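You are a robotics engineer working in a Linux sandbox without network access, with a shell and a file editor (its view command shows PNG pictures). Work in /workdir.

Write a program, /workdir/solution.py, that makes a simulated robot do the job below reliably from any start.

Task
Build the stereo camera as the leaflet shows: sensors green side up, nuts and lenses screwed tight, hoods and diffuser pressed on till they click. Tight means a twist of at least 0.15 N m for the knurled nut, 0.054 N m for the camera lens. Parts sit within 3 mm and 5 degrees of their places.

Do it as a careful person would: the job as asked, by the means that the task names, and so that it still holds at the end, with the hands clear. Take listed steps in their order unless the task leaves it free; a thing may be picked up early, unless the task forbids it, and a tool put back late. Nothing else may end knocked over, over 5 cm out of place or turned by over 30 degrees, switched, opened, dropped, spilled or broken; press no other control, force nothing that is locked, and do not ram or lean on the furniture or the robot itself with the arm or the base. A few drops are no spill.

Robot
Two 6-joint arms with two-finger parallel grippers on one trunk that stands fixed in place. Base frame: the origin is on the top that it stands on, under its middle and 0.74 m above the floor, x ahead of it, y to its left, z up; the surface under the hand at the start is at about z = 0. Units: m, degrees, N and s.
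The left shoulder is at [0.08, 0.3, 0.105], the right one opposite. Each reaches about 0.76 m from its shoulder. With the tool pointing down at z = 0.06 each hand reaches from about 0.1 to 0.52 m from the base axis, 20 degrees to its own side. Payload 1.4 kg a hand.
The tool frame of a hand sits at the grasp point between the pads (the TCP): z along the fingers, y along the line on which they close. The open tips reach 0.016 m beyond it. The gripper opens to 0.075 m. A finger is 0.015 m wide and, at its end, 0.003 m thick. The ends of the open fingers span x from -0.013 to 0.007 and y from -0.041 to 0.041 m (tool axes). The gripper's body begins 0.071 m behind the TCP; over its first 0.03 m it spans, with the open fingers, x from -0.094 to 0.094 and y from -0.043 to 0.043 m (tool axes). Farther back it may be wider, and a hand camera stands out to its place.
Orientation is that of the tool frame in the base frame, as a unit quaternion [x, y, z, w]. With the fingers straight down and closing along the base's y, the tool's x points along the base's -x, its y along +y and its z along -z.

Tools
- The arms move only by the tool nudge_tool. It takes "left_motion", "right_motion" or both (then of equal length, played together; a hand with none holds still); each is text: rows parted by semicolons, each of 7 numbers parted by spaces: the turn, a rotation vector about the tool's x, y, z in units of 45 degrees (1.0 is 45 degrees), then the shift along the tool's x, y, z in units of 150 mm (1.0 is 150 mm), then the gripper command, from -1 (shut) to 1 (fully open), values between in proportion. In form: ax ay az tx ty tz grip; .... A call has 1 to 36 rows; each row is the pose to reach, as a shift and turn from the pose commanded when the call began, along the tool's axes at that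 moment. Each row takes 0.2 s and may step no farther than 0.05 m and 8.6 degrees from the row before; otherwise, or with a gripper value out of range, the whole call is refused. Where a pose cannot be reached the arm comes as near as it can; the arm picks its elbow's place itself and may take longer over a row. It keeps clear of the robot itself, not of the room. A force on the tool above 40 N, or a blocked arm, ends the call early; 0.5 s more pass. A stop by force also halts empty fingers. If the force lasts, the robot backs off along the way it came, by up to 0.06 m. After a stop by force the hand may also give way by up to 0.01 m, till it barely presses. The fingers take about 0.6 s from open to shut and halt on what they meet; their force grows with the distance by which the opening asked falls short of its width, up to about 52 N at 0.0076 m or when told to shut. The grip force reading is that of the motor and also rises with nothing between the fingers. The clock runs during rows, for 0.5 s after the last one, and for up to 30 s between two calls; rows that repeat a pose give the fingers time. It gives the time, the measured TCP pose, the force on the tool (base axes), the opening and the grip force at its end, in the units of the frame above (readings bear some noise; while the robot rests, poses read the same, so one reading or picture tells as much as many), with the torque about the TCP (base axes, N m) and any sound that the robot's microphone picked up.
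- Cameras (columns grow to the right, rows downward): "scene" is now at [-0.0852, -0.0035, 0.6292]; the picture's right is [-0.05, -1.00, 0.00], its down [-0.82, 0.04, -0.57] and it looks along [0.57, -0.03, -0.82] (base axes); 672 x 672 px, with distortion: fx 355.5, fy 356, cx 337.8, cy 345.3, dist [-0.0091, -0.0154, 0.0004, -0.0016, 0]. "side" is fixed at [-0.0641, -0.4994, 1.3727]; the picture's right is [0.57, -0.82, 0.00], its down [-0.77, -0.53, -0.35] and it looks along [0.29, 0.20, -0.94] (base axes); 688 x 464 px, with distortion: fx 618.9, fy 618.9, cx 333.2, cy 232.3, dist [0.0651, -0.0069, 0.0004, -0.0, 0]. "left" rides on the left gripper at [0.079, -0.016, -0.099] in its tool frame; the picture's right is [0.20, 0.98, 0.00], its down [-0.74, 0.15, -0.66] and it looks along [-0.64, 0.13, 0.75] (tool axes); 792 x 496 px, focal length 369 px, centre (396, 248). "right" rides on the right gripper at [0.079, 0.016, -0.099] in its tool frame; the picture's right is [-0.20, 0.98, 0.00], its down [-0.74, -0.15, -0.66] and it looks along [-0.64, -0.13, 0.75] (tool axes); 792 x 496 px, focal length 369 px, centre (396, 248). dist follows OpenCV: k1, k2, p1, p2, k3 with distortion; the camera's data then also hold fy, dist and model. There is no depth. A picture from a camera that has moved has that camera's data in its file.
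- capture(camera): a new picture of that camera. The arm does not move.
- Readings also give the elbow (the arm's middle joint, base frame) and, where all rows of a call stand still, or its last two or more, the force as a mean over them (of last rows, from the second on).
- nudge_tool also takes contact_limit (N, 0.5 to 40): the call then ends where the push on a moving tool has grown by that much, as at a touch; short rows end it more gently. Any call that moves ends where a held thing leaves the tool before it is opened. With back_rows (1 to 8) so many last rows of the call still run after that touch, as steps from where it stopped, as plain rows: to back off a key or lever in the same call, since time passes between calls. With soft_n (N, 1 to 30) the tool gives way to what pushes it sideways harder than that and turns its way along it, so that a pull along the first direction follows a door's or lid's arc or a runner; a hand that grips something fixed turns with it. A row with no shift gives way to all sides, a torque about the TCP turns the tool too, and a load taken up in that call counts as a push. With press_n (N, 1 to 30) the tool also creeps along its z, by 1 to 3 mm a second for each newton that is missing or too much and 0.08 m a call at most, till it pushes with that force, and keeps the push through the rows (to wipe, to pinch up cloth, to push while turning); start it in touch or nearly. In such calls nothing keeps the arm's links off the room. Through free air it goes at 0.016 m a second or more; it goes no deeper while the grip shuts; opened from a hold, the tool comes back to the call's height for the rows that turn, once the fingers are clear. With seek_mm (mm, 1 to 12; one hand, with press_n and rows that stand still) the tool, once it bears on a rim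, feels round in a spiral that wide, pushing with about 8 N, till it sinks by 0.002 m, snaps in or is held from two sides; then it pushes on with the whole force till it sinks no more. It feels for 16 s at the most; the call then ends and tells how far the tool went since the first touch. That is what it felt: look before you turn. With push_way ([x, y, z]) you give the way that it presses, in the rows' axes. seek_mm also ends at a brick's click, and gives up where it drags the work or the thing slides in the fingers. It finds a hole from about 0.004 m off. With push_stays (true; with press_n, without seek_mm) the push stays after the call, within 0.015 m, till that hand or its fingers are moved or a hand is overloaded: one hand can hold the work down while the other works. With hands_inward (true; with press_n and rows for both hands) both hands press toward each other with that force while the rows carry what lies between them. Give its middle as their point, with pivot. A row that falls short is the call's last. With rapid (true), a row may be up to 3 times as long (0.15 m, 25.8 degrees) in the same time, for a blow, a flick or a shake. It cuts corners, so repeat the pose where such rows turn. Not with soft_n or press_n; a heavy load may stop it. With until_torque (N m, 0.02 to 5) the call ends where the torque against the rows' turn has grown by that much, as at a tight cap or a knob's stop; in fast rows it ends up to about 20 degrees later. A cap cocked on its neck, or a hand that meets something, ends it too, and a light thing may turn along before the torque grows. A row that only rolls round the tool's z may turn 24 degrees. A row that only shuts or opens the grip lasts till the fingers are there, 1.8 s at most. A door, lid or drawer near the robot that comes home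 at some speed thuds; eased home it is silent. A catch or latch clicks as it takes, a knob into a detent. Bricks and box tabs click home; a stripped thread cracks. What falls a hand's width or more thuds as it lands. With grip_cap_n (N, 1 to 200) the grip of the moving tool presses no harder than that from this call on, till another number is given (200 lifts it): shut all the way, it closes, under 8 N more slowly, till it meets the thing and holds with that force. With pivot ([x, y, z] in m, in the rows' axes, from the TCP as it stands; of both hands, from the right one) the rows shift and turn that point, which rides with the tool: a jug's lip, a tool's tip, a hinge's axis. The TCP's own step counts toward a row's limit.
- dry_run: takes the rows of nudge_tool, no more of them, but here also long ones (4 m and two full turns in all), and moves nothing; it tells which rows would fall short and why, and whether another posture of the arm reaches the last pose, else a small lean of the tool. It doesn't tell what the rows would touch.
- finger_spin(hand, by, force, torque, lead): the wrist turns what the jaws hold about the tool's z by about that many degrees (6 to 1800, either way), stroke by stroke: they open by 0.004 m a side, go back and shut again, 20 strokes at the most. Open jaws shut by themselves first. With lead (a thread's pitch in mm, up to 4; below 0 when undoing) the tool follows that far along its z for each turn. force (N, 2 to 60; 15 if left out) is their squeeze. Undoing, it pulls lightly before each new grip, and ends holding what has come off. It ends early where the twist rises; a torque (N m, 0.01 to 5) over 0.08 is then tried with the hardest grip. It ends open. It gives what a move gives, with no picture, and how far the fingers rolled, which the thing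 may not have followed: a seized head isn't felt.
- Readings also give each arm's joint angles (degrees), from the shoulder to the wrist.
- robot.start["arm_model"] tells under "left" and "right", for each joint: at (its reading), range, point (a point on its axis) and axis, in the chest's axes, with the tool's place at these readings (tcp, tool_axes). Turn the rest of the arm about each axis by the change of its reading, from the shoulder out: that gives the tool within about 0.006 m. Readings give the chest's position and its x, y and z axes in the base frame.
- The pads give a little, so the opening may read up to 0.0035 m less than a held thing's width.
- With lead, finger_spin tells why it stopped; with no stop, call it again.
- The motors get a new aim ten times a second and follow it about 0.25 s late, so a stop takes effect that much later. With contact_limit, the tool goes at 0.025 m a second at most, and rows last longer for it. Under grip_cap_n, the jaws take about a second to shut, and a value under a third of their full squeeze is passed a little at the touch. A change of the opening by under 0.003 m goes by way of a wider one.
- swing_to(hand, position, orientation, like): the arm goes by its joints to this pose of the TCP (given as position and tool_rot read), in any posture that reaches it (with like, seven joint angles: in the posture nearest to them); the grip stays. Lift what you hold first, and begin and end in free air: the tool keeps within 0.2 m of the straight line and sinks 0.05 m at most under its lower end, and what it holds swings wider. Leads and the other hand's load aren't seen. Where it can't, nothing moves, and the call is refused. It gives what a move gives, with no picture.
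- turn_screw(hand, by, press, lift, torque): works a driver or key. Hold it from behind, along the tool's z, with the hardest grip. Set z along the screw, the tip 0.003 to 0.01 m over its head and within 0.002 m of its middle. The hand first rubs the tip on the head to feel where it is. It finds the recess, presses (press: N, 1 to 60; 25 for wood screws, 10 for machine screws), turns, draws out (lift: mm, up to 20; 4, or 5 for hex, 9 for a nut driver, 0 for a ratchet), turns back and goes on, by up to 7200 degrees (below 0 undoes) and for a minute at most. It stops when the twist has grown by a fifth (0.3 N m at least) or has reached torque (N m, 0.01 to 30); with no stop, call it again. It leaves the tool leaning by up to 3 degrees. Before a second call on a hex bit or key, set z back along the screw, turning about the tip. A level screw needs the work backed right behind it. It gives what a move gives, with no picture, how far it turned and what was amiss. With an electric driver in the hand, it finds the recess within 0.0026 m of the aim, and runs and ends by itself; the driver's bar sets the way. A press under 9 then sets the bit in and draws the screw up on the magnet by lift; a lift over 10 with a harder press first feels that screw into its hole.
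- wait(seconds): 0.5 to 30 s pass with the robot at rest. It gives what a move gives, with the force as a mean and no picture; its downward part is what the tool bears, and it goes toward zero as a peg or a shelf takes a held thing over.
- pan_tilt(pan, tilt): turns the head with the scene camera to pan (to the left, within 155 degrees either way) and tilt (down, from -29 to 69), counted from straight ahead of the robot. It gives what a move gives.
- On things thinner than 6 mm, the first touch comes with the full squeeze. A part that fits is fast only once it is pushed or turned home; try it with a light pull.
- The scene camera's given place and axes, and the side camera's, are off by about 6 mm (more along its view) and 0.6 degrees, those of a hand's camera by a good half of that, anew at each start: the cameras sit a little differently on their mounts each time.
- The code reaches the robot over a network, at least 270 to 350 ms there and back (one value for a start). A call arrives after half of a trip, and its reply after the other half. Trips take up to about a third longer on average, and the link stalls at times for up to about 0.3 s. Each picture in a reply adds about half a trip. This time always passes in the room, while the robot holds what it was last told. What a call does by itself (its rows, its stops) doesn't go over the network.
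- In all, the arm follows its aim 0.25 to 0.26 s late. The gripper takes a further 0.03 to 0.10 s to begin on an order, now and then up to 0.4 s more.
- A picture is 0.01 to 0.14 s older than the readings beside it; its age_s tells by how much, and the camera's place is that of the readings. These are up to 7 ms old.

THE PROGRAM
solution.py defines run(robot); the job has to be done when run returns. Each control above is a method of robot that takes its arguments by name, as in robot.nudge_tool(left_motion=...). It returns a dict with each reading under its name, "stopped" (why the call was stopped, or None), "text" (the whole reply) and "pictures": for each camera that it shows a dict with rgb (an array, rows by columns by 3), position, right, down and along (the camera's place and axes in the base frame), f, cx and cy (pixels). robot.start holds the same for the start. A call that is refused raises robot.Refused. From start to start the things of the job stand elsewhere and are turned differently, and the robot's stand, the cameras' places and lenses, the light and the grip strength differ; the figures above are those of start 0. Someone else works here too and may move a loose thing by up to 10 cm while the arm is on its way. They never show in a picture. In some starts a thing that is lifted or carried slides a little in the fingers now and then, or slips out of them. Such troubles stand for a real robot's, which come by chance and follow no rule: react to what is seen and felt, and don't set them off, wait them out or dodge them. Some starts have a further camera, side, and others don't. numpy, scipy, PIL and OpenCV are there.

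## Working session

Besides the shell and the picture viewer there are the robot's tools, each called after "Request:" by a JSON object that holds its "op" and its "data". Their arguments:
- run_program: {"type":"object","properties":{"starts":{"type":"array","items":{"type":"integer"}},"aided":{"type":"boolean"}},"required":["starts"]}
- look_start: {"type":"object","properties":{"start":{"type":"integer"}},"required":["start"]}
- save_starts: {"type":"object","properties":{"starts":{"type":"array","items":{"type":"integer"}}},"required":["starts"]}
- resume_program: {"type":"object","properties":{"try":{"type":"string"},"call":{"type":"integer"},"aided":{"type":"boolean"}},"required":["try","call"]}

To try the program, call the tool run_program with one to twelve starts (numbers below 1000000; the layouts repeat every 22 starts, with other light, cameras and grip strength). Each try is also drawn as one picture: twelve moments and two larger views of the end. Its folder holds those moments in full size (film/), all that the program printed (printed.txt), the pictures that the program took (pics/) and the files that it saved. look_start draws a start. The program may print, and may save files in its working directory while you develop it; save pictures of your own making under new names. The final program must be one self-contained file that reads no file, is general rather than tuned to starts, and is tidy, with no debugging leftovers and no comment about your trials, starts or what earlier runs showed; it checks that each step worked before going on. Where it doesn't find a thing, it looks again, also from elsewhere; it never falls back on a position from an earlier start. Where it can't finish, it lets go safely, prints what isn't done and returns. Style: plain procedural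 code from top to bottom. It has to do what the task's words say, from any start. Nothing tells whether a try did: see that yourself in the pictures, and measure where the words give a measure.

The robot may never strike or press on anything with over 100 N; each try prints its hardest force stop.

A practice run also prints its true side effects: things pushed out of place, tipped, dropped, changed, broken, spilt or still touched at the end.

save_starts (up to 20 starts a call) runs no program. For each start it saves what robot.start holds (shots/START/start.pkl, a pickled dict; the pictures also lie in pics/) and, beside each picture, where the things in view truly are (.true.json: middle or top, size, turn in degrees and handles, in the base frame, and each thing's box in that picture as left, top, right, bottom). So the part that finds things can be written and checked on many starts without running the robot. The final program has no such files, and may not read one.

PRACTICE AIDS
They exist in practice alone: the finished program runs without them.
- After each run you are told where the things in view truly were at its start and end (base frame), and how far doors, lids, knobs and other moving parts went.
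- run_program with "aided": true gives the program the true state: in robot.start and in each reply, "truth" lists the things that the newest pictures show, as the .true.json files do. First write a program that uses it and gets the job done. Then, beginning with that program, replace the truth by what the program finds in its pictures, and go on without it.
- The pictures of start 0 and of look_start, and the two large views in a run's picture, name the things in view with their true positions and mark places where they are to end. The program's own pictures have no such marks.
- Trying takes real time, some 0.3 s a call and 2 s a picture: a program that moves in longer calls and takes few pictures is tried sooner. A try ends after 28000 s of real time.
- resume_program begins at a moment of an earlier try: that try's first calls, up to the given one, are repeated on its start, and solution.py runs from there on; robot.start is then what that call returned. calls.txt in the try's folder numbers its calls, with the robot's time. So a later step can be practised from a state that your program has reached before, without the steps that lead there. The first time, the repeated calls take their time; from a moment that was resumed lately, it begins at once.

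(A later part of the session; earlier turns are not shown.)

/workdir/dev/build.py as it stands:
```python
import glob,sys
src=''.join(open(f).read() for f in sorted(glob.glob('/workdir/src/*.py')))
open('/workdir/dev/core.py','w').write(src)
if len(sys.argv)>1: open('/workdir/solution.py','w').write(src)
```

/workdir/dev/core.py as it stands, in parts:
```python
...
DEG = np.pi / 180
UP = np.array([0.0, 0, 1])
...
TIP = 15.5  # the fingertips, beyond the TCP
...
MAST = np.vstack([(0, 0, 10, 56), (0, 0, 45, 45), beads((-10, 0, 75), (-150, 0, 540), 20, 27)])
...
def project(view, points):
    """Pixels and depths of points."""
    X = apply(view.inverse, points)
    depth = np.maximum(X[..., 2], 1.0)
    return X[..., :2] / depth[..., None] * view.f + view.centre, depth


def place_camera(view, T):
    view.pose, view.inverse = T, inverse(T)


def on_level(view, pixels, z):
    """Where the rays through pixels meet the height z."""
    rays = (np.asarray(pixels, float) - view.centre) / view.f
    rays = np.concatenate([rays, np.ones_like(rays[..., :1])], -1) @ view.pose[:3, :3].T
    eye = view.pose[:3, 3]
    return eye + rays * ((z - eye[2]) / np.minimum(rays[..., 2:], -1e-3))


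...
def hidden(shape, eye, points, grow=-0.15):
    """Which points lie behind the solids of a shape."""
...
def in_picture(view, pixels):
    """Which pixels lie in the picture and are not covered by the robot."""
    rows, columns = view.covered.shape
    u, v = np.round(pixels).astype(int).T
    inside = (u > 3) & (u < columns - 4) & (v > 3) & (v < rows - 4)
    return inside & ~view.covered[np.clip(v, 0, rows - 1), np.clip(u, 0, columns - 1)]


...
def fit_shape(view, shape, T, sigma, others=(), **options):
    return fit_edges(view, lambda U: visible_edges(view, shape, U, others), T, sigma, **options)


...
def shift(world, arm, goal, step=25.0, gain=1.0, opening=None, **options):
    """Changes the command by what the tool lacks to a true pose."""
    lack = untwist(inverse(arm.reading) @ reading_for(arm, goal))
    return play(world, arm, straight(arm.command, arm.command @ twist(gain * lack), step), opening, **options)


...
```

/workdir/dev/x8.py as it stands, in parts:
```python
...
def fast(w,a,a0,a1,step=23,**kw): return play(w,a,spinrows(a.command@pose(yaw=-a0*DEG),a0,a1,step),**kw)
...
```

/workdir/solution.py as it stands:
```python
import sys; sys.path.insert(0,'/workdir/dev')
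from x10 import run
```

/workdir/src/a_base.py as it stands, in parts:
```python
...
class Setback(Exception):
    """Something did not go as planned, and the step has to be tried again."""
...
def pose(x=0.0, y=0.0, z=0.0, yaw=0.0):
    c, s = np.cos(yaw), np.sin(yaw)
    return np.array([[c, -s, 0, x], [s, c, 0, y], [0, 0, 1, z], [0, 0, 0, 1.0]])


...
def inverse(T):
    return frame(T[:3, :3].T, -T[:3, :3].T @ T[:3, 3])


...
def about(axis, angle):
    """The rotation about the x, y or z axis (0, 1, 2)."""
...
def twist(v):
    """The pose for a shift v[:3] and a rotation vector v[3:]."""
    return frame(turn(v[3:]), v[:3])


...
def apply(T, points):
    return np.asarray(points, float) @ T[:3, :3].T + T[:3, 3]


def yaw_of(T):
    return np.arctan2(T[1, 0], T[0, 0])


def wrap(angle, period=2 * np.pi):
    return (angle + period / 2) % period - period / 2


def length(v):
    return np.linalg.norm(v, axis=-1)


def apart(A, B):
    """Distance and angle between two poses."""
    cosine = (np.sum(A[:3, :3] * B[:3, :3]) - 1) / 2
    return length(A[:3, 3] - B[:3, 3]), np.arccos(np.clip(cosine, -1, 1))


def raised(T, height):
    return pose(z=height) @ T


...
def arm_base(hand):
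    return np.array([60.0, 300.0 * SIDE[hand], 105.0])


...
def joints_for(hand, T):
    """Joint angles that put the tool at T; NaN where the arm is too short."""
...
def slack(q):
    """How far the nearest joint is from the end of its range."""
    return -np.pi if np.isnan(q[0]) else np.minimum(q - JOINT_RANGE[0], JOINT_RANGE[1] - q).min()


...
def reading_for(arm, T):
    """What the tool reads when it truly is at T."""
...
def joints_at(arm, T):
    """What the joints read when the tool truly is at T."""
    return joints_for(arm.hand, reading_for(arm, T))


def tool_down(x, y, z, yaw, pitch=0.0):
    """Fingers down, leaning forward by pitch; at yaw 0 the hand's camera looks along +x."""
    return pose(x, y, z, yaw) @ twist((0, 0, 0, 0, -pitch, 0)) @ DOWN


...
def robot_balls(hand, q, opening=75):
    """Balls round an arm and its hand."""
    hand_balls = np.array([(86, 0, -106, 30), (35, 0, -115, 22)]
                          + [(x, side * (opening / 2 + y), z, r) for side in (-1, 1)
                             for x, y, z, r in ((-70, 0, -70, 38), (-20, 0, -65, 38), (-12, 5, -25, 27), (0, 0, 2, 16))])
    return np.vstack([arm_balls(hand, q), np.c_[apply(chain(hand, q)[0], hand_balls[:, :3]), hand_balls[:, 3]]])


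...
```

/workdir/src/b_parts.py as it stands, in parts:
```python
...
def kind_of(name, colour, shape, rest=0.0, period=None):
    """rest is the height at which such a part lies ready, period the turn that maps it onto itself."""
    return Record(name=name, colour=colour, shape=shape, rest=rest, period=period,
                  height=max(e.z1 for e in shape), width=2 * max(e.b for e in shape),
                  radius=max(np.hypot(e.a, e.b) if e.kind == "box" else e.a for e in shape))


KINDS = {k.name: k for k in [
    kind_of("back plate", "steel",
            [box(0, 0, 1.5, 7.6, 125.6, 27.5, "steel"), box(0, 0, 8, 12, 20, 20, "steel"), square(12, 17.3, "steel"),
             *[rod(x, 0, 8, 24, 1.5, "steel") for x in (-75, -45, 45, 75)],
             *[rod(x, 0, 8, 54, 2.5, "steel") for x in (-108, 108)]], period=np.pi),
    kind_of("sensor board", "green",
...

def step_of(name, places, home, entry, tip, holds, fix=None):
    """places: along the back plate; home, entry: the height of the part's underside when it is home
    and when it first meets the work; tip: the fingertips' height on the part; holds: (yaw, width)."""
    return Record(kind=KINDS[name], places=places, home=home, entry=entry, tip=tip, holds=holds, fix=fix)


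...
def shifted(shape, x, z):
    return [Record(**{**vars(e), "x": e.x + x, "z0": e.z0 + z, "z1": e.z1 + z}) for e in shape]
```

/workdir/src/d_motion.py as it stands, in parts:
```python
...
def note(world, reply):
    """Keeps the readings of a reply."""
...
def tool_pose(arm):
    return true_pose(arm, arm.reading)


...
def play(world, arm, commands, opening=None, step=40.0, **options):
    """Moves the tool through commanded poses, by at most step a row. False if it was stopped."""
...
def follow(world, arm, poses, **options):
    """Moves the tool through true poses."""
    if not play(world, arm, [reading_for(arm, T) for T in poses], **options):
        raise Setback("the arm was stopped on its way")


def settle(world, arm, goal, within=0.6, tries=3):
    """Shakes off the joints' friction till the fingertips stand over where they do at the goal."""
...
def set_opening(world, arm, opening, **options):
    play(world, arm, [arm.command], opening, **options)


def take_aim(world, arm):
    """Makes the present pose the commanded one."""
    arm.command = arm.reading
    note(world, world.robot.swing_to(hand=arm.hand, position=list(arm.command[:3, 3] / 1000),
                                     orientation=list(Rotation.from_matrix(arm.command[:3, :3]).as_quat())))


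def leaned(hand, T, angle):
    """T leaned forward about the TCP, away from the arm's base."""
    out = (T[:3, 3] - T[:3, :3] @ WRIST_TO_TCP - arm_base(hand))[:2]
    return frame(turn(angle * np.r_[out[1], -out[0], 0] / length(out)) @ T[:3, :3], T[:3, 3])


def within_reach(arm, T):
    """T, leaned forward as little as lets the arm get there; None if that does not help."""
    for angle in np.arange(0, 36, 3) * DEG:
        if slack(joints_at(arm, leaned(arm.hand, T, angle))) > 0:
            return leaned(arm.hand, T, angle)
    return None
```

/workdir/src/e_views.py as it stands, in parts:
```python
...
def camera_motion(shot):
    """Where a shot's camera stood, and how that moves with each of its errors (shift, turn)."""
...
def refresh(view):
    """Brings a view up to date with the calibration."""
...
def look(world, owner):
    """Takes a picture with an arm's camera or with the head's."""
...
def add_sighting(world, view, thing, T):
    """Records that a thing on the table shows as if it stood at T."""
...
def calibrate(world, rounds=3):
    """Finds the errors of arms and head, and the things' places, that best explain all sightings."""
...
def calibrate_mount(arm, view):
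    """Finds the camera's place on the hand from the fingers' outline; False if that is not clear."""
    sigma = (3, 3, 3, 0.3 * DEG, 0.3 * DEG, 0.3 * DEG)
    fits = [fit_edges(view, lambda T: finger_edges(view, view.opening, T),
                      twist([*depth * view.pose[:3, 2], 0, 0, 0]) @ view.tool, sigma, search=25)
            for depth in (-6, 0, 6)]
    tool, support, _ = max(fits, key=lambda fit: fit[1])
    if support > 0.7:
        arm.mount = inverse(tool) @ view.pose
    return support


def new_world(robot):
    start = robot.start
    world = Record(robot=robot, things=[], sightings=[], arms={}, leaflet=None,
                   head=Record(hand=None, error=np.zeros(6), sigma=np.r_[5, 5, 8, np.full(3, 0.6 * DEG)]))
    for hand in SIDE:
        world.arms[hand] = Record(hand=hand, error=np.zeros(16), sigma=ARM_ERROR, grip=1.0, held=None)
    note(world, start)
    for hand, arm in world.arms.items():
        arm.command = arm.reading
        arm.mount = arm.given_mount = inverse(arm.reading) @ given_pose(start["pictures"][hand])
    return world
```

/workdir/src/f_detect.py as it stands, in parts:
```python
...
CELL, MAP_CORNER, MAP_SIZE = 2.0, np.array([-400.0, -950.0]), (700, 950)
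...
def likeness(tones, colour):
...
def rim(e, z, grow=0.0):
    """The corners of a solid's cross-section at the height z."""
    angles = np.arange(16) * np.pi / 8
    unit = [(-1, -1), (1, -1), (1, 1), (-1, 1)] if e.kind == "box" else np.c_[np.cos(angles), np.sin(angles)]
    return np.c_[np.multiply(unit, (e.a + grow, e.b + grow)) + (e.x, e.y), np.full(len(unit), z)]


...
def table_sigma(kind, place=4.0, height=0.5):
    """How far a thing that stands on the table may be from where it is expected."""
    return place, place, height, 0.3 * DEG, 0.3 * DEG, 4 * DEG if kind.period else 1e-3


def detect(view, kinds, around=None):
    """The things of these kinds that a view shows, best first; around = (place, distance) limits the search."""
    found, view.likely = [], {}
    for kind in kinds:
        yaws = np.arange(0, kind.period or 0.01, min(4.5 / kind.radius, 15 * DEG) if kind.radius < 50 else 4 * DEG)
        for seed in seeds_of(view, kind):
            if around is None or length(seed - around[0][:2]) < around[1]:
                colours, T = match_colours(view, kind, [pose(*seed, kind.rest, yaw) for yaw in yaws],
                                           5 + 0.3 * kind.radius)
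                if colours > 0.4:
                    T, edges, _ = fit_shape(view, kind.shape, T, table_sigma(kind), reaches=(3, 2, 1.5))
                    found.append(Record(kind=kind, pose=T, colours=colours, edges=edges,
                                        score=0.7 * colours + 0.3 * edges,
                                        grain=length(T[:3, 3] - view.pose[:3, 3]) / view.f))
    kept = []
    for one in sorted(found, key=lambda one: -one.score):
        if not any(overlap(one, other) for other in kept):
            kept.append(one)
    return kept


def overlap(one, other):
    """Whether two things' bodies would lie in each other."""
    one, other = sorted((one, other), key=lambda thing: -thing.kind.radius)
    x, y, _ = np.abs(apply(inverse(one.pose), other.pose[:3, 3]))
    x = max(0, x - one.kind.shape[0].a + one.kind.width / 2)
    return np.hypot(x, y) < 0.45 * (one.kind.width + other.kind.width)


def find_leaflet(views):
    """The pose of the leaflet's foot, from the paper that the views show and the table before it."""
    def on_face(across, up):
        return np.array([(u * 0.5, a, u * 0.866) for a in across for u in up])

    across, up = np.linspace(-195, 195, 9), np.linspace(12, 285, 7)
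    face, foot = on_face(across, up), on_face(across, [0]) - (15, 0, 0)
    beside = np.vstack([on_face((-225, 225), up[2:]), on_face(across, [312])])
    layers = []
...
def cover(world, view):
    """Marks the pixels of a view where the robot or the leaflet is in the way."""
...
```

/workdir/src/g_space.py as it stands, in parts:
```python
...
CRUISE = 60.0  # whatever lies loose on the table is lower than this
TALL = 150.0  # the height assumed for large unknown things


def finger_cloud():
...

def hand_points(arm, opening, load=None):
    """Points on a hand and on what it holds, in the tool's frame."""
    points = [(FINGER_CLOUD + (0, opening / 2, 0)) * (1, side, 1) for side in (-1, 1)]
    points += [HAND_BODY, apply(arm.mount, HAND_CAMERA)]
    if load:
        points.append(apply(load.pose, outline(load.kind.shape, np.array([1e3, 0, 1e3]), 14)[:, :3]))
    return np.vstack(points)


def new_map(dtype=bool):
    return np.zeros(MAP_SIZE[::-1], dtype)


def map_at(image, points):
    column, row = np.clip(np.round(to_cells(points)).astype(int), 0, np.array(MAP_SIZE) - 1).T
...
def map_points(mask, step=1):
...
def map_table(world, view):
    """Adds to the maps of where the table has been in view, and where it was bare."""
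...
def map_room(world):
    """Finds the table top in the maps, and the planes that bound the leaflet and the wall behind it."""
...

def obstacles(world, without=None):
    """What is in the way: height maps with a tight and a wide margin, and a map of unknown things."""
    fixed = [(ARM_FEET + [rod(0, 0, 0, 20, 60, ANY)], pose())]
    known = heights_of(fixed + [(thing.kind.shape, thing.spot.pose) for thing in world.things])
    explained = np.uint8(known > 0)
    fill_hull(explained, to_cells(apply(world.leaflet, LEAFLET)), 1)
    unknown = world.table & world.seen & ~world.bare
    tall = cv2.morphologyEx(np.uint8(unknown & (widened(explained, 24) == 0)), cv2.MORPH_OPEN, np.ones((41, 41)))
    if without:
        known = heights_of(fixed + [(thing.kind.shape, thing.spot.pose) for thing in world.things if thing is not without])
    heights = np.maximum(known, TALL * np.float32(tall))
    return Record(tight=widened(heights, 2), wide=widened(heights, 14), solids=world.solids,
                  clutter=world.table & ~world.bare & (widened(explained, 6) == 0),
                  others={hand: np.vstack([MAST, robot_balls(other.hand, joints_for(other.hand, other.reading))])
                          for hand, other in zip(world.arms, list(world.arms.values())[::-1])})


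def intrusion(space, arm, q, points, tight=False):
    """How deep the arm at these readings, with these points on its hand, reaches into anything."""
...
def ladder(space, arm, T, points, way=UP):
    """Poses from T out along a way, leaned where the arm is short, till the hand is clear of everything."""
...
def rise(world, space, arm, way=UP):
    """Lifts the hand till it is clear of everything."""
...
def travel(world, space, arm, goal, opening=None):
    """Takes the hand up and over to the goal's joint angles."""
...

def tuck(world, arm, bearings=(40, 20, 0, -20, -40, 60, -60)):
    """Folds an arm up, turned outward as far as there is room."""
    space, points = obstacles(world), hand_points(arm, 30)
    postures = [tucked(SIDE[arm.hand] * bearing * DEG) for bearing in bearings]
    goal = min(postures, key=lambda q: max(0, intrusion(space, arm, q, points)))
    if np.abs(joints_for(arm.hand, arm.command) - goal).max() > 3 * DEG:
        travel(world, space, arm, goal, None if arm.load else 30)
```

```bash
cd /workdir; cat > src/h_survey.py <<'E'


# ---------------------------------------------------------------- keeping track of the things

def known(world, kind):
    """The things of a kind, the most trusted first."""
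    return sorted((thing for thing in world.things if thing.kind.name == kind.name), key=lambda thing: -thing.trust)


def forget(world, things):
    world.things = [thing for thing in world.things if not any(thing is other for other in things)]


def grounded(view, kind, T):
    """The upright pose on the table at which a thing shows where it does at T."""
    height = 0.7 * kind.shape[0].z1
    x, y, _ = on_level(view, project(view, apply(T, (0, 0, height)))[0], kind.rest + height)
    return pose(x, y, kind.rest, yaw_of(T))


def facing_like(kind, T, yaw):
    """Of the poses that are alike for this kind, the one nearest to a yaw."""
    lack = wrap(yaw - yaw_of(T))
    return T @ pose(yaw=lack - (wrap(lack, kind.period) if kind.period else 0))


def pair_up(world, view, found, doubt):
    """Pairs detections with known things that lie within doubt of them and agree on a common shift."""
    pairs = [(one, thing, (grounded(view, one.kind, one.pose) - thing.spot.pose)[:2, 3])
             for one in found for thing in known(world, one.kind) if one.thing is None and thing.shot is not view.shot]
    pairs = [pair for pair in pairs if length(pair[2]) < doubt + 3 * pair[0].grain]
    if not pairs:
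        return
    shifts = np.array([shift for _, _, shift in pairs])
    agreement = np.exp(-(length(shifts[:, None] - shifts) / (8 + doubt / 4)) ** 2)
    agreement = agreement[(agreement.sum(1) - length(shifts) / (4 * doubt)).argmax()]
    for k in np.argsort(-agreement):
        one, thing, _ = pairs[k]
        if agreement[k] > 0.1 and one.thing is None and thing.shot is not view.shot:
            one.thing, thing.shot = thing, view.shot
            one.pose = facing_like(one.kind, one.pose, yaw_of(thing.spot.pose))
            add_sighting(world, view, thing, one.pose)
    before = view.pose
    calibrate(world)
    place_camera(view, camera_motion(view.shot)[0])
    for one in found:
        one.pose = view.pose @ inverse(before) @ one.pose


def take_note(world, view, one):
    """Lets a detection improve the thing that it shows, or enter as a new thing in place of its rivals."""
    T, trust, thing = grounded(view, one.kind, one.pose), one.score - 0.1 * one.grain, one.thing
    if thing and length((T - thing.spot.pose)[:2, 3]) < 3 + 2 * one.grain:
        if trust > thing.trust and one.kind.radius < 50:
            thing.spot.pose = pose(*thing.spot.pose[:3, 3], yaw_of(T))
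        thing.trust = max(thing.trust, trust)
        return
    rivals = [other for other in world.things if other is thing or overlap(one.kind, T, other.kind, other.spot.pose)
              or (other.kind.name == one.kind.name and one.kind.radius > 50)]
    if all(trust > other.trust or other.kind.name == one.kind.name for other in rivals):
        forget(world, rivals)
        world.things.append(Record(kind=one.kind, spot=Record(pose=T), trust=trust, shot=view.shot))
        add_sighting(world, view, world.things[-1], one.pose)


def find_plate(world, view, kind, doubt):
    """Detections of a plate: followed from where it is known to be, or else looked for afresh."""
    def fitted(poses, share):
        for T in poses:
            pixels, depth = project(view, apply(T, np.linspace((-120, 0, 5), (120, 0, 5), 13)))
            if np.mean(in_picture(view, pixels) & (depth > 50)) > share:
                T, support, _ = fit_shape(view, kind.shape, T, (6, 6, 3, DEG, DEG, 3 * DEG),
                                          search=int(doubt), reaches=(6, 4, 3, 2, 1.5))
                if support > 0.62:
                    return [Record(kind=kind, pose=T, score=support, thing=None, grain=depth.mean() / view.f)]
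        return []

    last = [thing.spot.pose for thing in known(world, kind)]
    return fitted(last, 0.35) or fitted([facing_like(kind, one.pose, yaw_of(last[0]) if last else world.work_yaw)
                                         for one in detect(view, [kind]) if one.colours > 0.55], 0.6)


def shows_table(view, thing):
    """Whether a view shows bare table where the thing should stand."""
    body = thing.kind.shape[0]
    pixels, depth = project(view, apply(thing.spot.pose, rim(body, (body.z0 + body.z1) / 2, -2)))
    return (depth.min() > 50 and in_picture(view, pixels).all()
            and likeness(cv2.remap(view.tones, np.float32(pixels[None]), None, cv2.INTER_LINEAR), "table").mean() > 0.85)


def on_work(world, view, one):
    """Whether a detection is only a part that is built in already."""
    middle = apply(one.pose, [(0, 0, one.kind.height / 2)])
    return any(hidden(work.kind.shape, apply(inverse(work.spot.pose), view.pose[:3, 3]),
                      apply(inverse(work.spot.pose), middle), 2)[0] for work in known(world, world.work_kind))


def observe(world, view, around=None, doubts=(12,)):
    """Brings things, calibration and maps up to date with a view.

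    doubts tell how far off the view may be at first. False if it shows too little to go by.
    """
    kinds = list({step.kind.name: step.kind for step, _ in world.to_do}.values())
    if any(arm.load for arm in world.arms.values()):
        kinds = []
    found = [one for one in detect(cover(world, view), [kind for kind in kinds if kind.radius < 50], around)
             if one.score > 0.55 and not on_work(world, view, one)]
    for doubt in doubts:
        pair_up(world, view, found, doubt)
    if doubts[0] > 12 and view.shot.owner.hand and sum(one.thing is not None for one in found) < 2:
        return False
    for kind in [world.work_kind] + [kind for kind in kinds if kind.radius > 50]:
        found += find_plate(world, view, kind, 12)
    pair_up(world, view, found, 12)
    for one in found:
        take_note(world, view, one)
    forget(world, [thing for thing in world.things if thing.shot is not view.shot and shows_table(view, thing)])
    map_table(world, view)
    return True


def look_round(world, afresh=False):
    """Surveys the table with the head's camera; afresh also finds the leaflet and the wall anew."""
    views = []
    for pan in (0, 50, -50):
        note(world, world.robot.pan_tilt(pan=pan, tilt=58))
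        views.append(look(world, world.head))
    if afresh:
        world.leaflet = None
        world.leaflet = find_leaflet([cover(world, view) for view in views])
    for view in views:
        observe(world, refresh(view), doubts=(35, 12) if afresh else (12,))
    if afresh:
        map_room(world)


def viewpoint(space, arm, view, targets, taken):
    """Free joint angles, unlike those taken, from which the hand's camera sees many targets; and which."""
    random, points, choices = np.random.default_rng(len(taken)), hand_points(arm, 75), []
    for _ in range(600):
        bearing, radius, z, roll, pitch = random.uniform((-2.3, 130, 95, -1.7, 0), (2.3, 560, 170, 1.7, 0.6))
        x, y, _ = arm_base(arm.hand) + radius * about(2, bearing)[:, 0]
        T = leaned(arm.hand, tool_down(x, y, z, bearing + roll), pitch * random.integers(2))
        q = joints_for(arm.hand, T)
        if slack(q) > 8 * DEG:
            place_camera(view, T @ arm.mount)
            pixels, depth = project(view, targets)
            worth = in_picture(view, pixels) * (depth > 60) * np.minimum(1, 280 / depth) ** 2
            novelty = min([1.2] + [length((q - other) * (1, 1, 1, 1, 1, 0.6)) for other in taken])
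            choices.append((np.sqrt(worth.sum()) * novelty, T, worth > 0.4))
    for _, T, in_view in sorted(choices, key=lambda choice: -choice[0]):
        q = joints_at(arm, T)
        if slack(q) > 0 and intrusion(space, arm, q, points) <= 0:
            return q, in_view
    raise Setback("no place to look from")


def calibrate_arm(world, arm):
    """Looks at the things from several sides, to learn where the hand and its camera truly are."""
    set_opening(world, arm, 75)
    view, taken, good, mounted = look(world, arm), [], 0, False
    while good < 5 and len(taken) < 9:
        targets = np.vstack([apply(thing.spot.pose, [(x, 0, 10)]) for thing in world.things
                             for x in ((-100, 0, 100) if thing.kind.radius > 50 else (0,))])
        space = obstacles(world)
        taken.append(viewpoint(space, arm, view, targets, taken)[0])
        travel(world, space, arm, taken[-1])
        view = look(world, arm)
        mounted = mounted or calibrate_mount(arm, view)
        good += observe(world, refresh(view), doubts=((70, 30, 12), (35, 12), (20, 12))[min(good, 2)])
    tuck(world, arm)


def survey(world):
    """Finds the things and what stands round them, and calibrates head and arms."""
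    look_round(world, afresh=True)
    for arm in world.arms.values():
        tuck(world, arm)
    look_round(world, afresh=True)
    for arm in world.arms.values():
        calibrate_arm(world, arm)
    world.seen, world.bare = new_map(), new_map()
    look_round(world, afresh=True)


def search(world, kind):
    """Looks for a kind of thing till one is known: with the head, then with the hands into every corner."""
    for bearings in (OUTWARD, OUTWARD[::-1], OUTWARD):
        for arm in world.arms.values():
            tuck(world, arm, bearings)
        look_round(world)
        if known(world, kind):
            return
    unsure = map_points(cv2.morphologyEx(np.uint8(obstacles(world).clutter), cv2.MORPH_OPEN, np.ones((5, 5))), 5)
    targets = np.vstack([np.c_[unsure, np.full(len(unsure), 10)], *[thing.spot.pose[:3, 3] for thing in world.things]])
    for arm in [arm for arm in world.arms.values() if not arm.load] * 2:
        view, taken = look(world, arm), []
        for _ in range(4):
            space = obstacles(world)
            q, in_view = viewpoint(space, arm, view, targets, taken)
            targets, taken = targets[~in_view], taken + [q]
            travel(world, space, arm, q, 75)
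            view = look(world, arm)
            observe(world, view)
            if known(world, kind):
                return
        tuck(world, arm)
    raise Setback(f"no {kind.name} was found")
E
cat > src/i_plan.py <<'E'


# ---------------------------------------------------------------- planning grips

PITCHES = DEG * np.array([0, 12, 24, 35, 45, 55])
ROOM = 16.0  # how much wider than a part the fingers open


def grip_on(step, yaw, pitch, least=-np.inf):
    """The tool's pose on a part, with the lower corner of its fingertips at the step's height."""
    T = tool_down(0, 0, 0, yaw, pitch)
    x, y, _ = apply(T, (0, 0, 10))
    return pose(-x, -y, max(step.tip, least) - apply(T, [(6.4, 0, 15.1), (5, 0, TIP)])[:, 2].min()) @ T


def turns_of(kind):
    return [pose(yaw=yaw) for yaw in np.arange(0, 2 * np.pi - 0.01, kind.period or 15 * DEG)]


def strain(space, arm, poses, points):
    """How awkward it is for an arm to pass these poses; infinite if it cannot."""
    if any(slack(joints_for(arm.hand, T)) < -10 * DEG for T in poses):
        return np.inf
    joints = [joints_at(arm, T) for T in poses]
    least = min(slack(q) for q in joints)
    if least < 3 * DEG or any(intrusion(space, arm, q, points, tight=True) > 0 for q in joints):
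        return np.inf
    hand = apply(poses[0], points)
    crowding = np.mean(hand[:, 2] < map_at(space.wide, hand)) + np.mean(map_at(space.clutter, hand) * (hand[:, 2] < 30))
    return max(0, 1 - least / (14 * DEG)) + 0.1 * joints[0][5] ** 2 + 6 * crowding


def way_in(step, T):
    """The tool's poses for taking a part at T or setting it down: there, just clear of it, and farther out."""
    clear = min((step.kind.height - step.tip + 8) / -T[2, 2], 45)
    return [T @ pose(z=-distance) for distance in (0, clear / 2, clear)]


def way_home(step, work, place, turned, in_hand):
    """The tool's poses for building a part in: home, and over the work."""
    T = work @ pose(place, 0, step.home) @ turned @ inverse(in_hand)
    return [T, raised(T, step.entry - step.home + 9)]


def best_seat(world, space, arm, step, place, load):
    """The least strain with which a part can be built in as it is held, and its turn on the work."""
    work, points = known(world, world.work_kind)[0].spot.pose, hand_points(arm, load.width + 12)
    return min(((strain(space, arm, way_home(step, work, place, turned, load.pose), points), turned)
                for turned in turns_of(step.kind)), key=lambda choice: choice[0])


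def grips(world, step, pitch, rest):
    """Each arm with each way of holding a part at this pitch."""
    return [(arm, Record(kind=step.kind, width=width, pose=inverse(grip_on(step, yaw * DEG, pitch, 0.8 - rest))))
            for arm in world.arms.values() for yaw, width in step.holds]


def plan_pick(world, step, place):
    """Chooses thing, arm and grip. The plan names another arm's hand to pass it on to if it cannot go straight in."""
    things = known(world, step.kind)[:sum(other is step for other, _ in world.to_do)]
    spaces = [obstacles(world, thing, idle=True) for thing in things]
    seater, plans = None, []
    for pitch in PITCHES:
        for thing, space in zip(things, spaces):
            for arm, load in grips(world, step, pitch, thing.spot.pose[2, 3]):
                seat = np.inf
                if pitch <= 24 * DEG or (seater is None and pitch <= 45 * DEG) or (seater and seater.pitch == pitch):
                    seat = best_seat(world, space, arm, step, place, load)[0]
                if seat < np.inf and (seater is None or (seater.pitch == pitch and seat < seater.cost)):
                    seater = Record(arm=arm, pitch=pitch, cost=seat)
                points = hand_points(arm, load.width + ROOM)
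                for turned in turns_of(step.kind):
                    T = thing.spot.pose @ turned @ inverse(load.pose)
                    distance, angle = apart(tool_pose(arm), T)
                    cost = (strain(space, arm, way_in(step, T), points) + min(seat, 5) + pitch / (12 * DEG)
                            + min(distance, 200) / 600 + angle / 4)
                    plans.append(Record(thing=thing, arm=arm, load=load, turned=turned, tool=T,
                                        cost=cost, direct=seat < np.inf))
        best = min(plans, key=lambda plan: plan.cost)
        if seater and best.cost < pitch / (12 * DEG) + 1.5:
            break
    if seater is None or best.cost == np.inf:
        raise Setback(f"the {step.kind.name} or its place is out of reach")
    best.seater = seater.arm
    return best


def plan_drop(world, space, arm, step, seater):
    """The tool's pose for setting its load down on bare table, where the seater can take it well."""
    room = CELL * cv2.distanceTransform(np.uint8(world.bare & world.table & (space.tight == 0)), cv2.DIST_L2, 3)
    spots = map_points(room > step.kind.radius + 15, 10)
    awkward = (np.abs(length(spots - arm_base(seater.hand)[:2]) - 330) / 80
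               + np.abs(length(spots - arm_base(arm.hand)[:2]) - 380) / 200 - np.minimum(map_at(room, spots), 90) / 25)
    points = hand_points(arm, arm.load.width + ROOM)
    for x, y in spots[np.argsort(awkward)[:40]]:
        poses = [pose(x, y, 0, yaw) @ inverse(arm.load.pose) for yaw in np.arange(0, 360, 20) * DEG]
        strains = [strain(space, arm, way_in(step, raised(T, 2)), points) for T in poses]
        if min(strains) < np.inf:
            return poses[np.argmin(strains)]
    raise Setback("there is no room to set the part down")


def plan_strokes(world, space, step, place):
    """The arm, its grip, and the yaws from which and to which it can best turn a part in its seat."""
    seat, step_angle, best = known(world, world.work_kind)[0].spot.pose @ pose(place, 0, step.home), 10 * DEG, None
    for pitch in PITCHES[:5]:
        for arm, load in grips(world, step, pitch, step.home):
            points = hand_points(arm, load.width + 12)
            free = [strain(space, arm, [raised(seat @ pose(yaw=k * step_angle) @ inverse(load.pose), z) for z in (0, 12)],
                           points) < np.inf for k in range(36)]
            for first in np.flatnonzero(free):
                count = (free[first:] + free[:first] + [False]).index(False) - 1
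                worth = min(count, 18) - pitch / (4 * DEG) + (apart(tool_pose(arm), seat)[0] < 120)
                if count >= 3 and (best is None or worth > best.worth):
                    best = Record(arm=arm, load=load, worth=worth,
                                  start=(first + count) * step_angle, span=count * step_angle)
        if best and best.worth >= 15 - pitch / (4 * DEG):
            break
    if best is None:
        raise Setback(f"the {step.kind.name} is out of reach for turning")
    return best
E
cat > src/j_steps.py <<'E'


# ---------------------------------------------------------------- handling parts

def make_way(world, arm):
    """Folds the other arm up."""
    for other in world.arms.values():
        if other is not arm:
            tuck(world, other)


def go_over(world, space, arm, T, opening=None, way=UP):
    """Brings the hand to free air over T; returns the poses that lead down to it."""
    poses = ladder(space, arm, T, hand_points(arm, opening or arm.opening, arm.load), way)
    if not poses:
        raise Setback("the place is out of reach")
    travel(world, space, arm, joints_at(arm, poses[-1]), opening)
    return poses[::-1]


def part_sigma(kind, place, angle):
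    return place, place, place, angle, angle, 2 * angle if kind.period else 1e-3


def approach(world, step, place):
    """Goes to a part and looks, till a plan holds on the spot; returns that plan and the poses down to it."""
    plan = None
    for _ in range(5):
        for kind in (world.work_kind, step.kind):
            if not known(world, kind):
                search(world, kind)
        last, plan = plan, plan_pick(world, step, place)
        arm = plan.arm
        make_way(world, arm)
        poses = go_over(world, obstacles(world), arm, way_in(step, plan.tool)[-1], plan.load.width + ROOM, -plan.tool[:3, 2])
        if last and last.arm is arm and plan.thing.shot is view.shot and apart(last.tool, plan.tool)[0] < 25:
            return plan, poses
        view = look(world, arm)
        observe(world, view, around=(plan.tool[:3, 3], 150))
        if plan.thing.shot is not view.shot:
            forget(world, [plan.thing])
    raise Setback(f"no {step.kind.name} was where it seemed to be")


def pick(world, step, place):
    """Takes a part up; returns the plan by which it did."""
    plan, poses = approach(world, step, place)
    arm, kind = plan.arm, step.kind
    follow(world, arm, poses, step=12)
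    view = look(world, arm)
    T, support, _ = fit_shape(view, kind.shape, plan.thing.spot.pose @ plan.turned, table_sigma(kind, 5, 1), search=10)
    if support < 0.45:
        plan.thing.trust -= 0.2
        raise Setback(f"the {kind.name} is not clear from close by")
    T = pose(*T[:3, 3], yaw_of(T))
    grip, middle, clear = way_in(step, T @ inverse(plan.load.pose))
    follow(world, arm, [clear, middle, grip @ pose(z=-4)], step=6)
    follow(world, arm, [grip], step=1.5)
    settle(world, arm, grip, within=1.0)
    set_opening(world, arm, 0, grip_cap_n=200)
    if abs(arm.opening - plan.load.width + 1.5) > 3.5:
        set_opening(world, arm, plan.load.width + ROOM)
        raise Setback(f"the fingers did not shut on the {kind.name} as they should")
    view = look(world, arm)
    T, support, _ = fit_shape(view, kind.shape, T, table_sigma(kind, 2, 1), search=6)
    arm.load = Record(kind=kind, width=plan.load.width, pose=inverse(view.tool) @ T, support=support)
    forget(world, [plan.thing])
    follow(world, arm, [raised(grip, 10)], step=4)
    rise(world, obstacles(world), arm, -grip[:3, 2])
    return plan


def let_go(world, arm, way=UP, room=12):
    """Opens the fingers and takes the hand out."""
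    width, arm.load = arm.load.width, None
    set_opening(world, arm, width + room)
    rise(world, obstacles(world), arm, way)


def find_load(arm, view):
    """Measures how the part sits in the fingers; it may have slid."""
    load, T = arm.load, view.tool @ arm.load.pose
    best = fit_shape(view, load.kind.shape, T, part_sigma(load.kind, 1, DEG), search=6)
    if best[1] < 0.85 * load.support:
        for slide, tilt in ((0, 0), (4, 0), (8, 0), (2, -8), (2, 8), (4, -18), (4, 18)):
            slid = view.tool @ twist((0, 0, slide, 0, tilt * DEG, 0)) @ load.pose
            fit = fit_shape(view, load.kind.shape, slid, part_sigma(load.kind, 3, 4 * DEG), search=10)
            best = fit if fit[1] > best[1] + 0.03 else best
    load.pose = inverse(view.tool) @ best[0]
    return best[0]


def set_down(world, arm, step, seater):
    """Stands the held part on the table."""
    find_load(arm, look(world, arm))
    space = obstacles(world)
    grip = plan_drop(world, space, arm, step, seater)
    follow(world, arm, go_over(world, space, arm, grip @ pose(z=-10), way=-grip[:3, 2]), step=10)
    follow(world, arm, [raised(grip, 4), raised(grip, -2)], step=2)
    T = tool_pose(arm) @ arm.load.pose
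    kind = Record(**{**vars(step.kind), "rest": 0.0})
    world.things.append(Record(kind=kind, spot=Record(pose=pose(*T[:2, 3], 0, yaw_of(T))), trust=1.0, shot=None))
    let_go(world, arm, -grip[:3, 2], ROOM)


def find_work(world, view, guess, others=()):
    """The work's pose as a hand's camera sees it from close by."""
    for search_by in (10, 30):
        T, support, _ = fit_shape(view, world.work_kind.shape, guess, (4, 4, 1.5, 0.5 * DEG, 0.5 * DEG, 1.5 * DEG),
                                  others, search=search_by)
        if support > 0.65:
            for work in known(world, world.work_kind):
                work.spot = Record(pose=pose(*T[:2, 3], 0, yaw_of(T)))
            world.work_yaw = yaw_of(T)
            return T
    raise Setback("the work is not where it was")


def line_up(world, arm, step, place):
    """Brings the held part just over its seat; returns the pose that the part is to have."""
    space, work = obstacles(world), known(world, world.work_kind)[0].spot.pose
    cost, turned = best_seat(world, space, arm, step, place, arm.load)
    if cost == np.inf:
        set_down(world, arm, step, arm)
        raise Setback("the part cannot go in as it is held")
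    seat, lift = pose(place, 0, step.home) @ turned, step.entry - step.home

    def tool_at(height):
        return raised(work @ seat, height) @ inverse(arm.load.pose)

    def measure():
        view = look(world, arm)
        return find_work(world, view, work, [(step.kind.shape, find_load(arm, view))])

    if step.kind.radius > 50:
        asides = [pose(*offset * work[:3, 1]) @ tool_at(lift + 16) for offset in (-50, 50)]
        first = min(asides, key=lambda T: strain(space, arm, [T], hand_points(arm, arm.opening)))
    else:
        first = tool_at(lift + 9)
    follow(world, arm, go_over(world, space, arm, first), step=8)
    sag = max(0, (arm.command - arm.reading)[2, 3])
    work = measure()
    if step.kind.radius > 50:
        follow(world, arm, [within_reach(arm, tool_at(lift + 9 + sag))], step=8)
    else:
        follow(world, arm, [tool_at(lift + 4 + sag)], step=1.5)
        work = measure()
    follow(world, arm, [tool_at(lift + 2.5 + sag)], step=1.5)
    settle(world, arm, tool_at(lift + 2.5))
    return work @ seat


def height_over(arm, seat):
    """How far the held part is above its seat."""
    return (inverse(seat) @ tool_pose(arm) @ arm.load.pose)[2, 3]


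def lower(world, arm, seat, height, step):
    play(world, arm, [reading_for(arm, raised(seat, height) @ inverse(arm.load.pose))], step=step)


def insert(world, arm, step, place):
    """Slides the held part onto its seat as far as it goes by itself; returns the seat's pose."""
    seat, lift = line_up(world, arm, step, place), step.entry - step.home
    lower(world, arm, seat, max(lift - 7, -3), 1)
    if height_over(arm, seat) > lift - step.lead:
        play(world, arm, [arm.command] * 2, press_n=3, seek_mm=4, push_way=list(-arm.command[2, :3]))
        take_aim(world, arm)
        if height_over(arm, seat) > lift - step.lead:
            raise Setback(f"the {step.kind.name} did not find its way in")
        seat = pose(*(tool_pose(arm) @ arm.load.pose - seat)[:2, 3]) @ seat
    lower(world, arm, seat, step.stop - 3, 3)
    if height_over(arm, seat) > step.stop + 1.5:
        lower(world, arm, seat, step.stop - 9, 2)
    if height_over(arm, seat) > step.stop + 2:
        raise Setback(f"the {step.kind.name} stuck on its way in")
    return seat


def press_home(world, arm, step, seat, clicks):
    """Presses the held part down till it clicks."""
    for depth in (6, 10, 15, 22):
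        if world.clicks == clicks:
            lower(world, arm, seat, -depth, 1.5)
    if world.clicks == clicks:
        raise Setback(f"the {step.kind.name} did not click")
    lower(world, arm, seat, -1, 4)


def seen_in_seat(world, arm, step, place, heights):
    """Looks at a part in its seat; returns the seat's pose, the part's height over it, and how clear that is."""
    view, work = look(world, arm), known(world, world.work_kind)[0].spot.pose
    home = pose(place, 0, step.home)
    seat = find_work(world, view, work, [(step.kind.shape, raised(work @ home, np.mean(heights)))]) @ home
    sigma = (0.3, 0.3, 3, 0.3 * DEG, 0.3 * DEG, DEG if step.kind.period else 1e-3)
    T, support, _ = max((fit_shape(view, step.kind.shape, raised(seat, z), sigma, [(world.work_kind.shape, seat @ inverse(home))])
                         for z in heights), key=lambda fit: fit[1])
    return seat, (inverse(seat) @ T)[2, 3], support


def screw_in(world, step, place):
    """Turns a part that sits on its thread down, stroke by stroke, till it is tight."""
    plan = plan_strokes(world, obstacles(world, idle=True), step, place)
    arm, opening, height = plan.arm, plan.load.width + 12, step.stop
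    seat = known(world, world.work_kind)[0].spot.pose @ pose(place, 0, step.home)

    def arc(first, last, size):
        return [raised(seat, height) @ pose(yaw=plan.start - angle) @ inverse(plan.load.pose)
                for angle in np.linspace(first, last, 2 + int(abs(last - first) / size))[1:]]

    make_way(world, arm)
    poses = go_over(world, obstacles(world), arm, raised(arc(0, 0, 1)[0], step.kind.height - step.tip + 5), opening)
    follow(world, arm, poses, step=10)
    seat, height, _ = seen_in_seat(world, arm, step, place, np.arange(0, step.stop + 3, 2))
    follow(world, arm, arc(0, 0, 1), step=4)
    for _ in range(int(12 * 2 * np.pi / plan.span)):
        seat, height, _ = seen_in_seat(world, arm, step, place, height + np.array([-1.5, 0, 1]))
        follow(world, arm, arc(0, 0, 1), step=2)
        settle(world, arm, arc(0, 0, 1)[0], within=1.0)
        set_opening(world, arm, 0, grip_cap_n=step.squeeze)
        if arm.opening < plan.load.width - 6:
            raise Setback(f"the fingers missed the {step.kind.name}")
        watch = {"until_torque": step.tight / 2} if height < 1.8 else {}
        ran = play(world, arm, [reading_for(arm, T) for T in arc(0, plan.span, 7.5 * DEG)], **watch)
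        turned = plan.span if ran else np.clip(wrap(plan.start - yaw_of(inverse(seat) @ tool_pose(arm) @ plan.load.pose) - 2) + 2, 0, plan.span)
        twist_read = 0.0
        while not ran and twist_read < step.tight and turned < plan.span:
            for _ in range(8):
                follow(world, arm, arc(turned, min(turned + 3 * DEG, plan.span), 3 * DEG)[-1:] * 3)
                turned, twist_read = min(turned + 3 * DEG, plan.span), arm.torque[2]
                if twist_read >= step.tight:
                    break
            break
        set_opening(world, arm, opening)
        if twist_read >= step.tight and seen_in_seat(world, arm, step, place, (-1, 0, 1))[1] < 1:
            return arm
        follow(world, arm, arc(turned, 0, 18 * DEG), rapid=True)
    raise Setback(f"the {step.kind.name} did not come tight")


def mark_built(world, step, place):
    """Adds a part to the model of the work."""
    before = world.work_kind
    colour = "orange" if step.kind.name == "front plate" else before.colour
    world.work_kind = kind_of(before.name, colour, before.shape + shifted(step.kind.shape, place, step.home), period=np.pi)
    for work in known(world, before):
        work.kind = world.work_kind
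    world.to_do.pop(0)


def build_in(world, step, place):
    """Fetches a part, puts it in its place and makes it fast."""
    while not world.placed:
        holding = [arm for arm in world.arms.values() if arm.load]
        if holding:
            arm, clicks = holding[0], world.clicks
            seat = insert(world, arm, step, place)
            if step.fix == "click":
                press_home(world, arm, step, seat, clicks)
            world.placed = True
            let_go(world, arm)
        else:
            plan = pick(world, step, place)
            if not plan.direct:
                set_down(world, plan.arm, step, plan.seater)
    if step.fix == "screw":
        arm = screw_in(world, step, place)
    world.placed = False
    mark_built(world, step, place)
    rise(world, obstacles(world), arm)


def recover(world):
    """Takes the hands out of the way and looks at the table again."""
    for arm in world.arms.values():
        if not arm.load and arm.opening < 20:
            set_opening(world, arm, 30)
        tuck(world, arm)
    look_round(world)


def run(robot):
    world = new_world(robot)
    survey(world)
    setbacks = 0
    while world.to_do and setbacks < 6:
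        try:
            if setbacks:
                recover(world)
            build_in(world, *world.to_do[0])
            setbacks = 0
        except Setback as setback:
            print(setback)
            setbacks += 1
    for arm in world.arms.values():
        tuck(world, arm)
    print("Not done:", [step.kind.name for step, _ in world.to_do])
E
python - <<'E'
p='/workdir/src/b_parts.py'; s=open(p).read()
a=s.index('\n\ndef step_of'); b=s.index('ARM_FEET')
s=s[:a]+'''
def step_of(name, places, home, entry, tip, holds, fix=None, stop=0.0, lead=2.5, tight=None, squeeze=None):
    """places: along the back plate; home, entry: the height of the part's underside when it is home and when
    it first meets the work; tip: the fingertips' height on the part; holds: (yaw, width); stop: how far above
    home it stops by itself; lead: how far it must sink to be on its way; tight: N m as read at the wrist."""
    return Record(kind=KINDS[name], places=places, home=home, entry=entry, tip=tip, holds=holds,
                  fix=fix, stop=stop, lead=lead, tight=tight, squeeze=squeeze)


STEPS = [
    step_of("sensor board", (-60, 60), 8, 24, 1.5, [(0, 36), (90, 40)]),
    step_of("light filter", (-60, 60), 16, 24, 0.8, [(0, 24), (90, 40)]),
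    step_of("lens holder", (-60, 60), 20, 24, 10, [(0, 21), (45, 21), (90, 21), (135, 21)], lead=2),
    step_of("projector", (0,), 8, 12, 12, [(0, 34)], lead=2),
    step_of("spacer", (-108, 108), 8, 54, 12, [(0, 16)]),
    step_of("front plate", (0,), 37, 54, -3, [(0, 55.6)]),
    step_of("nut", (-108, 108), 42, 54, 6, [(0, 24)], "screw", stop=5.6, tight=0.26, squeeze=40),
    step_of("lens", (-60, 60), 37.7, 44, 17, [(0, 28)], "screw", stop=3.2, lead=1.5, tight=0.15, squeeze=25),
    step_of("hood", (-60, 60), 42, 71, 14, [(0, 42.8)], "click", stop=2),
    step_of("diffuser", (0,), 46, 54, 3, [(0, 24.2)], "click", stop=2),
]
'''+s[b:]
open(p,'w').write(s)

p='/workdir/src/e_views.py'; s=open(p).read()
s=s.replace('''    if support > 0.7:
        arm.mount = inverse(tool) @ view.pose
    return support
''','''    if support > 0.7:
        arm.mount = inverse(tool) @ view.pose
    return support > 0.7
''')
s=s.replace('''    world = Record(robot=robot, things=[], sightings=[], arms={}, leaflet=None,
''','''    world = Record(robot=robot, things=[], sightings=[], arms={}, leaflet=None, seen=new_map(), bare=new_map(),
                   to_do=[(step, place) for step in STEPS for place in step.places], placed=False, clicks=0,
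                   work_kind=KINDS["back plate"], work_yaw=0.0,
''').replace('held=None','load=None')
open(p,'w').write(s)

p='/workdir/src/f_detect.py'; s=open(p).read()
s=s.replace('''score=0.7 * colours + 0.3 * edges,''','''score=0.7 * colours + 0.3 * edges, thing=None,''')
s=s.replace('overlap(one, other) for other in kept','overlap(one.kind, one.pose, other.kind, other.pose) for other in kept')
a=s.index('def overlap'); b=s.index('def find_leaflet')
s=s[:a]+'''def overlap(kind, T, other, U):
    """Whether the bodies of two things at T and U would lie in each other."""
    if other.radius > kind.radius:
        return overlap(other, U, kind, T)
    x, y, _ = np.abs(apply(inverse(T), U[:3, 3]))
    return np.hypot(max(0, x - kind.shape[0].a + kind.width / 2), y) < 0.45 * (kind.width + other.width)


'''+s[b:]
open(p,'w').write(s)

p='/workdir/src/g_space.py'; s=open(p).read()
s=s.replace('def obstacles(world, without=None):','def obstacles(world, without=None, idle=False):')
s=s.replace('''a map of unknown things."""''','''a map of unknown things.

    With idle, each arm reckons with the other one as folded up.
    """''')
s=s.replace('''                  others={hand: np.vstack([MAST, robot_balls(other.hand, joints_for(other.hand, other.reading))])
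''','''                  others={hand: np.vstack([MAST, robot_balls(other.hand, other.rest if idle else
                                                             joints_for(other.hand, other.reading))])
''')
s=s.replace('def tuck(world, arm, bearings=(40, 20, 0, -20, -40, 60, -60)):','def tuck(world, arm, bearings=OUTWARD):')
s=s.replace('''    goal = min(postures, key=lambda q: max(0, intrusion(space, arm, q, points)))
    if np.abs(joints_for(arm.hand, arm.command) - goal).max() > 3 * DEG:
        travel(world, space, arm, goal, None if arm.load else 30)
''','''    arm.rest = min(postures, key=lambda q: max(0, intrusion(space, arm, q, points)))
    if np.abs(joints_for(arm.hand, arm.command) - arm.rest).max() > 3 * DEG:
        travel(world, space, arm, arm.rest)
''').replace('space, points = obstacles(world), hand_points(arm, 30)','space, points = obstacles(world), hand_points(arm, arm.opening, arm.load)')
s=s.replace('''TALL = 150.0  # the height assumed for large unknown things
''','''TALL = 150.0  # the height assumed for large unknown things
OUTWARD = (40, 20, 0, -20, -40)  # bearings for a folded arm, in degrees
''')
open(p,'w').write(s)
E
python dev/build.py; grep -n "entered\|pushed\|down \|seen" runs/017_start13/out.txt runs/019_start13/out.txt | cut -c1-200 | head -24; grep -A1 "entered\|pushed" runs/017_start13/out.txt | cut -c1-220
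```

```text
runs/017_start13/out.txt:14:  entered n360 t558 [0.38 0.9  2.76 0.13 0.01 0.13] F [ 0.3 -0.2 -0.2] M [0.01, 0.0, -0.01] open 25.8 q6 -0.5194536607591864
runs/017_start13/out.txt:16:  pushed n362 t560 [-0.11  0.35  0.86  0.13  0.01  0.13] F [ 0.9 -0.7  2.6] M [0.06, -0.03, -0.01] open 25.8 q6 -0.581765482587866
runs/017_start13/out.txt:17:     seen 0.79 plate [ 0.12 -0.13 -0.18 -0.02  0.05 -0.02] 0.93 part [-0.18  0.27  2.17]
runs/017_start13/out.txt:20:     seen 0.90 plate [ 0.8   0.49 -0.51 -0.28 -0.13 -0.3 ] 0.84 part [ 0.17 -0.41  3.07]
runs/017_start13/out.txt:23:     seen 0.92 plate [ 0.12  0.26  0.44 -0.24  0.18 -0.38] 0.72 part [ 0.45 -0.53  2.09]
runs/017_start13/out.txt:26:     seen 0.93 plate [ 0.19 -0.09  0.05 -0.02  0.11 -0.08] 0.79 part [ 0.38 -0.43  2.39]
runs/017_start13/out.txt:29:     seen 0.94 plate [-0.25  0.03  0.27  0.01  0.01  0.03] 0.71 part [ 0.44 -0.51  2.56]
runs/017_start13/out.txt:32:     seen 0.93 plate [-0.09 -0.21  0.05  0.02 -0.02  0.  ] 0.70 part [ 0.5  -0.45  2.09]
runs/017_start13/out.txt:35:     seen 0.93 plate [ 0.35  0.06 -0.27 -0.06  0.02 -0.01] 0.81 part [ 0.18 -0.8   1.33]
runs/017_start13/out.txt:38:     seen 0.93 plate [-0.26  0.03  0.1  -0.06 -0.   -0.03] 0.71 part [ 0.2  -0.74  0.93]
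runs/017_start13/out.txt:41:     seen 0.95 plate [-0.03  0.15  0.16 -0.02  0.06 -0.02] 0.67 part [ 0.06 -0.34  1.13]
runs/017_start13/out.txt:45:     seen 0.87 plate [ 0.9  -0.61 -0.44  0.89 -0.12  0.68] 0.76 part [-0.   -0.24 -0.02]
runs/019_start13/out.txt:18:  down -26 n462 t723 [-1.48 -0.36 26.42  0.03  0.13 -0.16] F [ 2.3 -1.7  0.3] M [-0.02, 0.02, -0.06] open 41.8 q6 68.42152279468243
runs/019_start13/out.txt:20:  down -16.0 n463 t725 [-0.48  0.31 16.29  0.18  0.19  0.06] F [ 1.3 -0.9 -0.8] M [-0.01, 0.0, 0.0] open 41.8 q6 68.4502005254354
runs/019_start13/out.txt:22:  down -2 n464 t727 [-1.41  0.28  2.65 -0.01  0.02 -0.05] F [ 0.4 -0.6  0.2] M [-0.03, 0.0, -0.03] open 41.8 q6 68.50554853649331
runs/019_start13/out.txt:26:  down 3 n466 t729 [-0.52  0.72 -0.06 -0.01  0.02  0.06] F [-0.3 -0.1  3. ] M [0.26, 0.16, 0.03] open 41.8 q6 68.46798386004623
runs/019_start13/out.txt:29:  down 8 n468 t731 [-1.03  0.43 -0.24 -0.11  0.06  0.06] F [ 1.9 -0.7  6.1] M [0.34, 0.21, -0.05] open 41.8 q6 68.51237586081439
runs/019_start13/out.txt:32:  down 14 n470 t733 [-1.04  0.55 -0.39 -0.31 -0.11  0.06] F [ 2.3 -1.9  9.2] M [0.58, 0.27, -0.04] open 41.8 q6 68.5552691354768
runs/019_start13/out.txt:35:  down 20 n472 t734 [-1.08  0.74 -0.25 -0.52 -0.03  0.06] F [ 2.6 -0.9 10.7] M [0.61, 0.33, -0.06] open 41.8 q6 68.47986101284415
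runs/019_start13/out.txt:38:  down 28 n474 t737 [-1.48  1.19 -0.07 -1.33 -0.2   0.07] F [ 2.4 -1.1 14.2] M [0.63, 0.35, -0.03] open 41.8 q6 68.46026059694631
runs/019_start13/out.txt:41:  down 36 n476 t739 [-2.22  1.28 -0.59 -1.69 -0.18 -0.04] F [ 1.  -0.2 16.5] M [0.75, 0.41, -0.03] open 41.8 q6 68.38586832024649
runs/019_start13/out.txt:44:  down 44 n478 t741 [-2.71  1.26 -0.94 -2.01 -0.06  0.07] F [ 2.   0.5 20.7] M [0.83, 0.51, -0.01] open 41.8 q6 68.44908093457788
runs/019_start13/out.txt:60:  down -6 n503 t776 [ 0.21  0.15  7.35  0.01 -0.    0.11] F [0.6 0.1 0.8] M [0.02, -0.01, 0.0] open 23.2 q6 5.2573307117414005
runs/019_start13/out.txt:62:  down -6.0 n504 t777 [ 0.13  0.22  7.35  0.01 -0.    0.11] F [0.7 0.3 0. ] M [0.06, 0.02, -0.03] open 23.2 q6 5.263354547679278
  entered n360 t558 [0.38 0.9  2.76 0.13 0.01 0.13] F [ 0.3 -0.2 -0.2] M [0.01, 0.0, -0.01] open 25.8 q6 -0.5194536607591864
   truth [('camera back plate', [0.378, 0.136, 0.027], -94.0, 0), ('lens holder', [0.374, 0.076, 0.032], -94.0, 0), ('camera lens', [0.374, 0.077, 0.059], -124.0, 2)]
  pushed n362 t560 [-0.11  0.35  0.86  0.13  0.01  0.13] F [ 0.9 -0.7  2.6] M [0.06, -0.03, -0.01] open 25.8 q6 -0.581765482587866
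     seen 0.79 plate [ 0.12 -0.13 -0.18 -0.02  0.05 -0.02] 0.93 part [-0.18  0.27  2.17]
```

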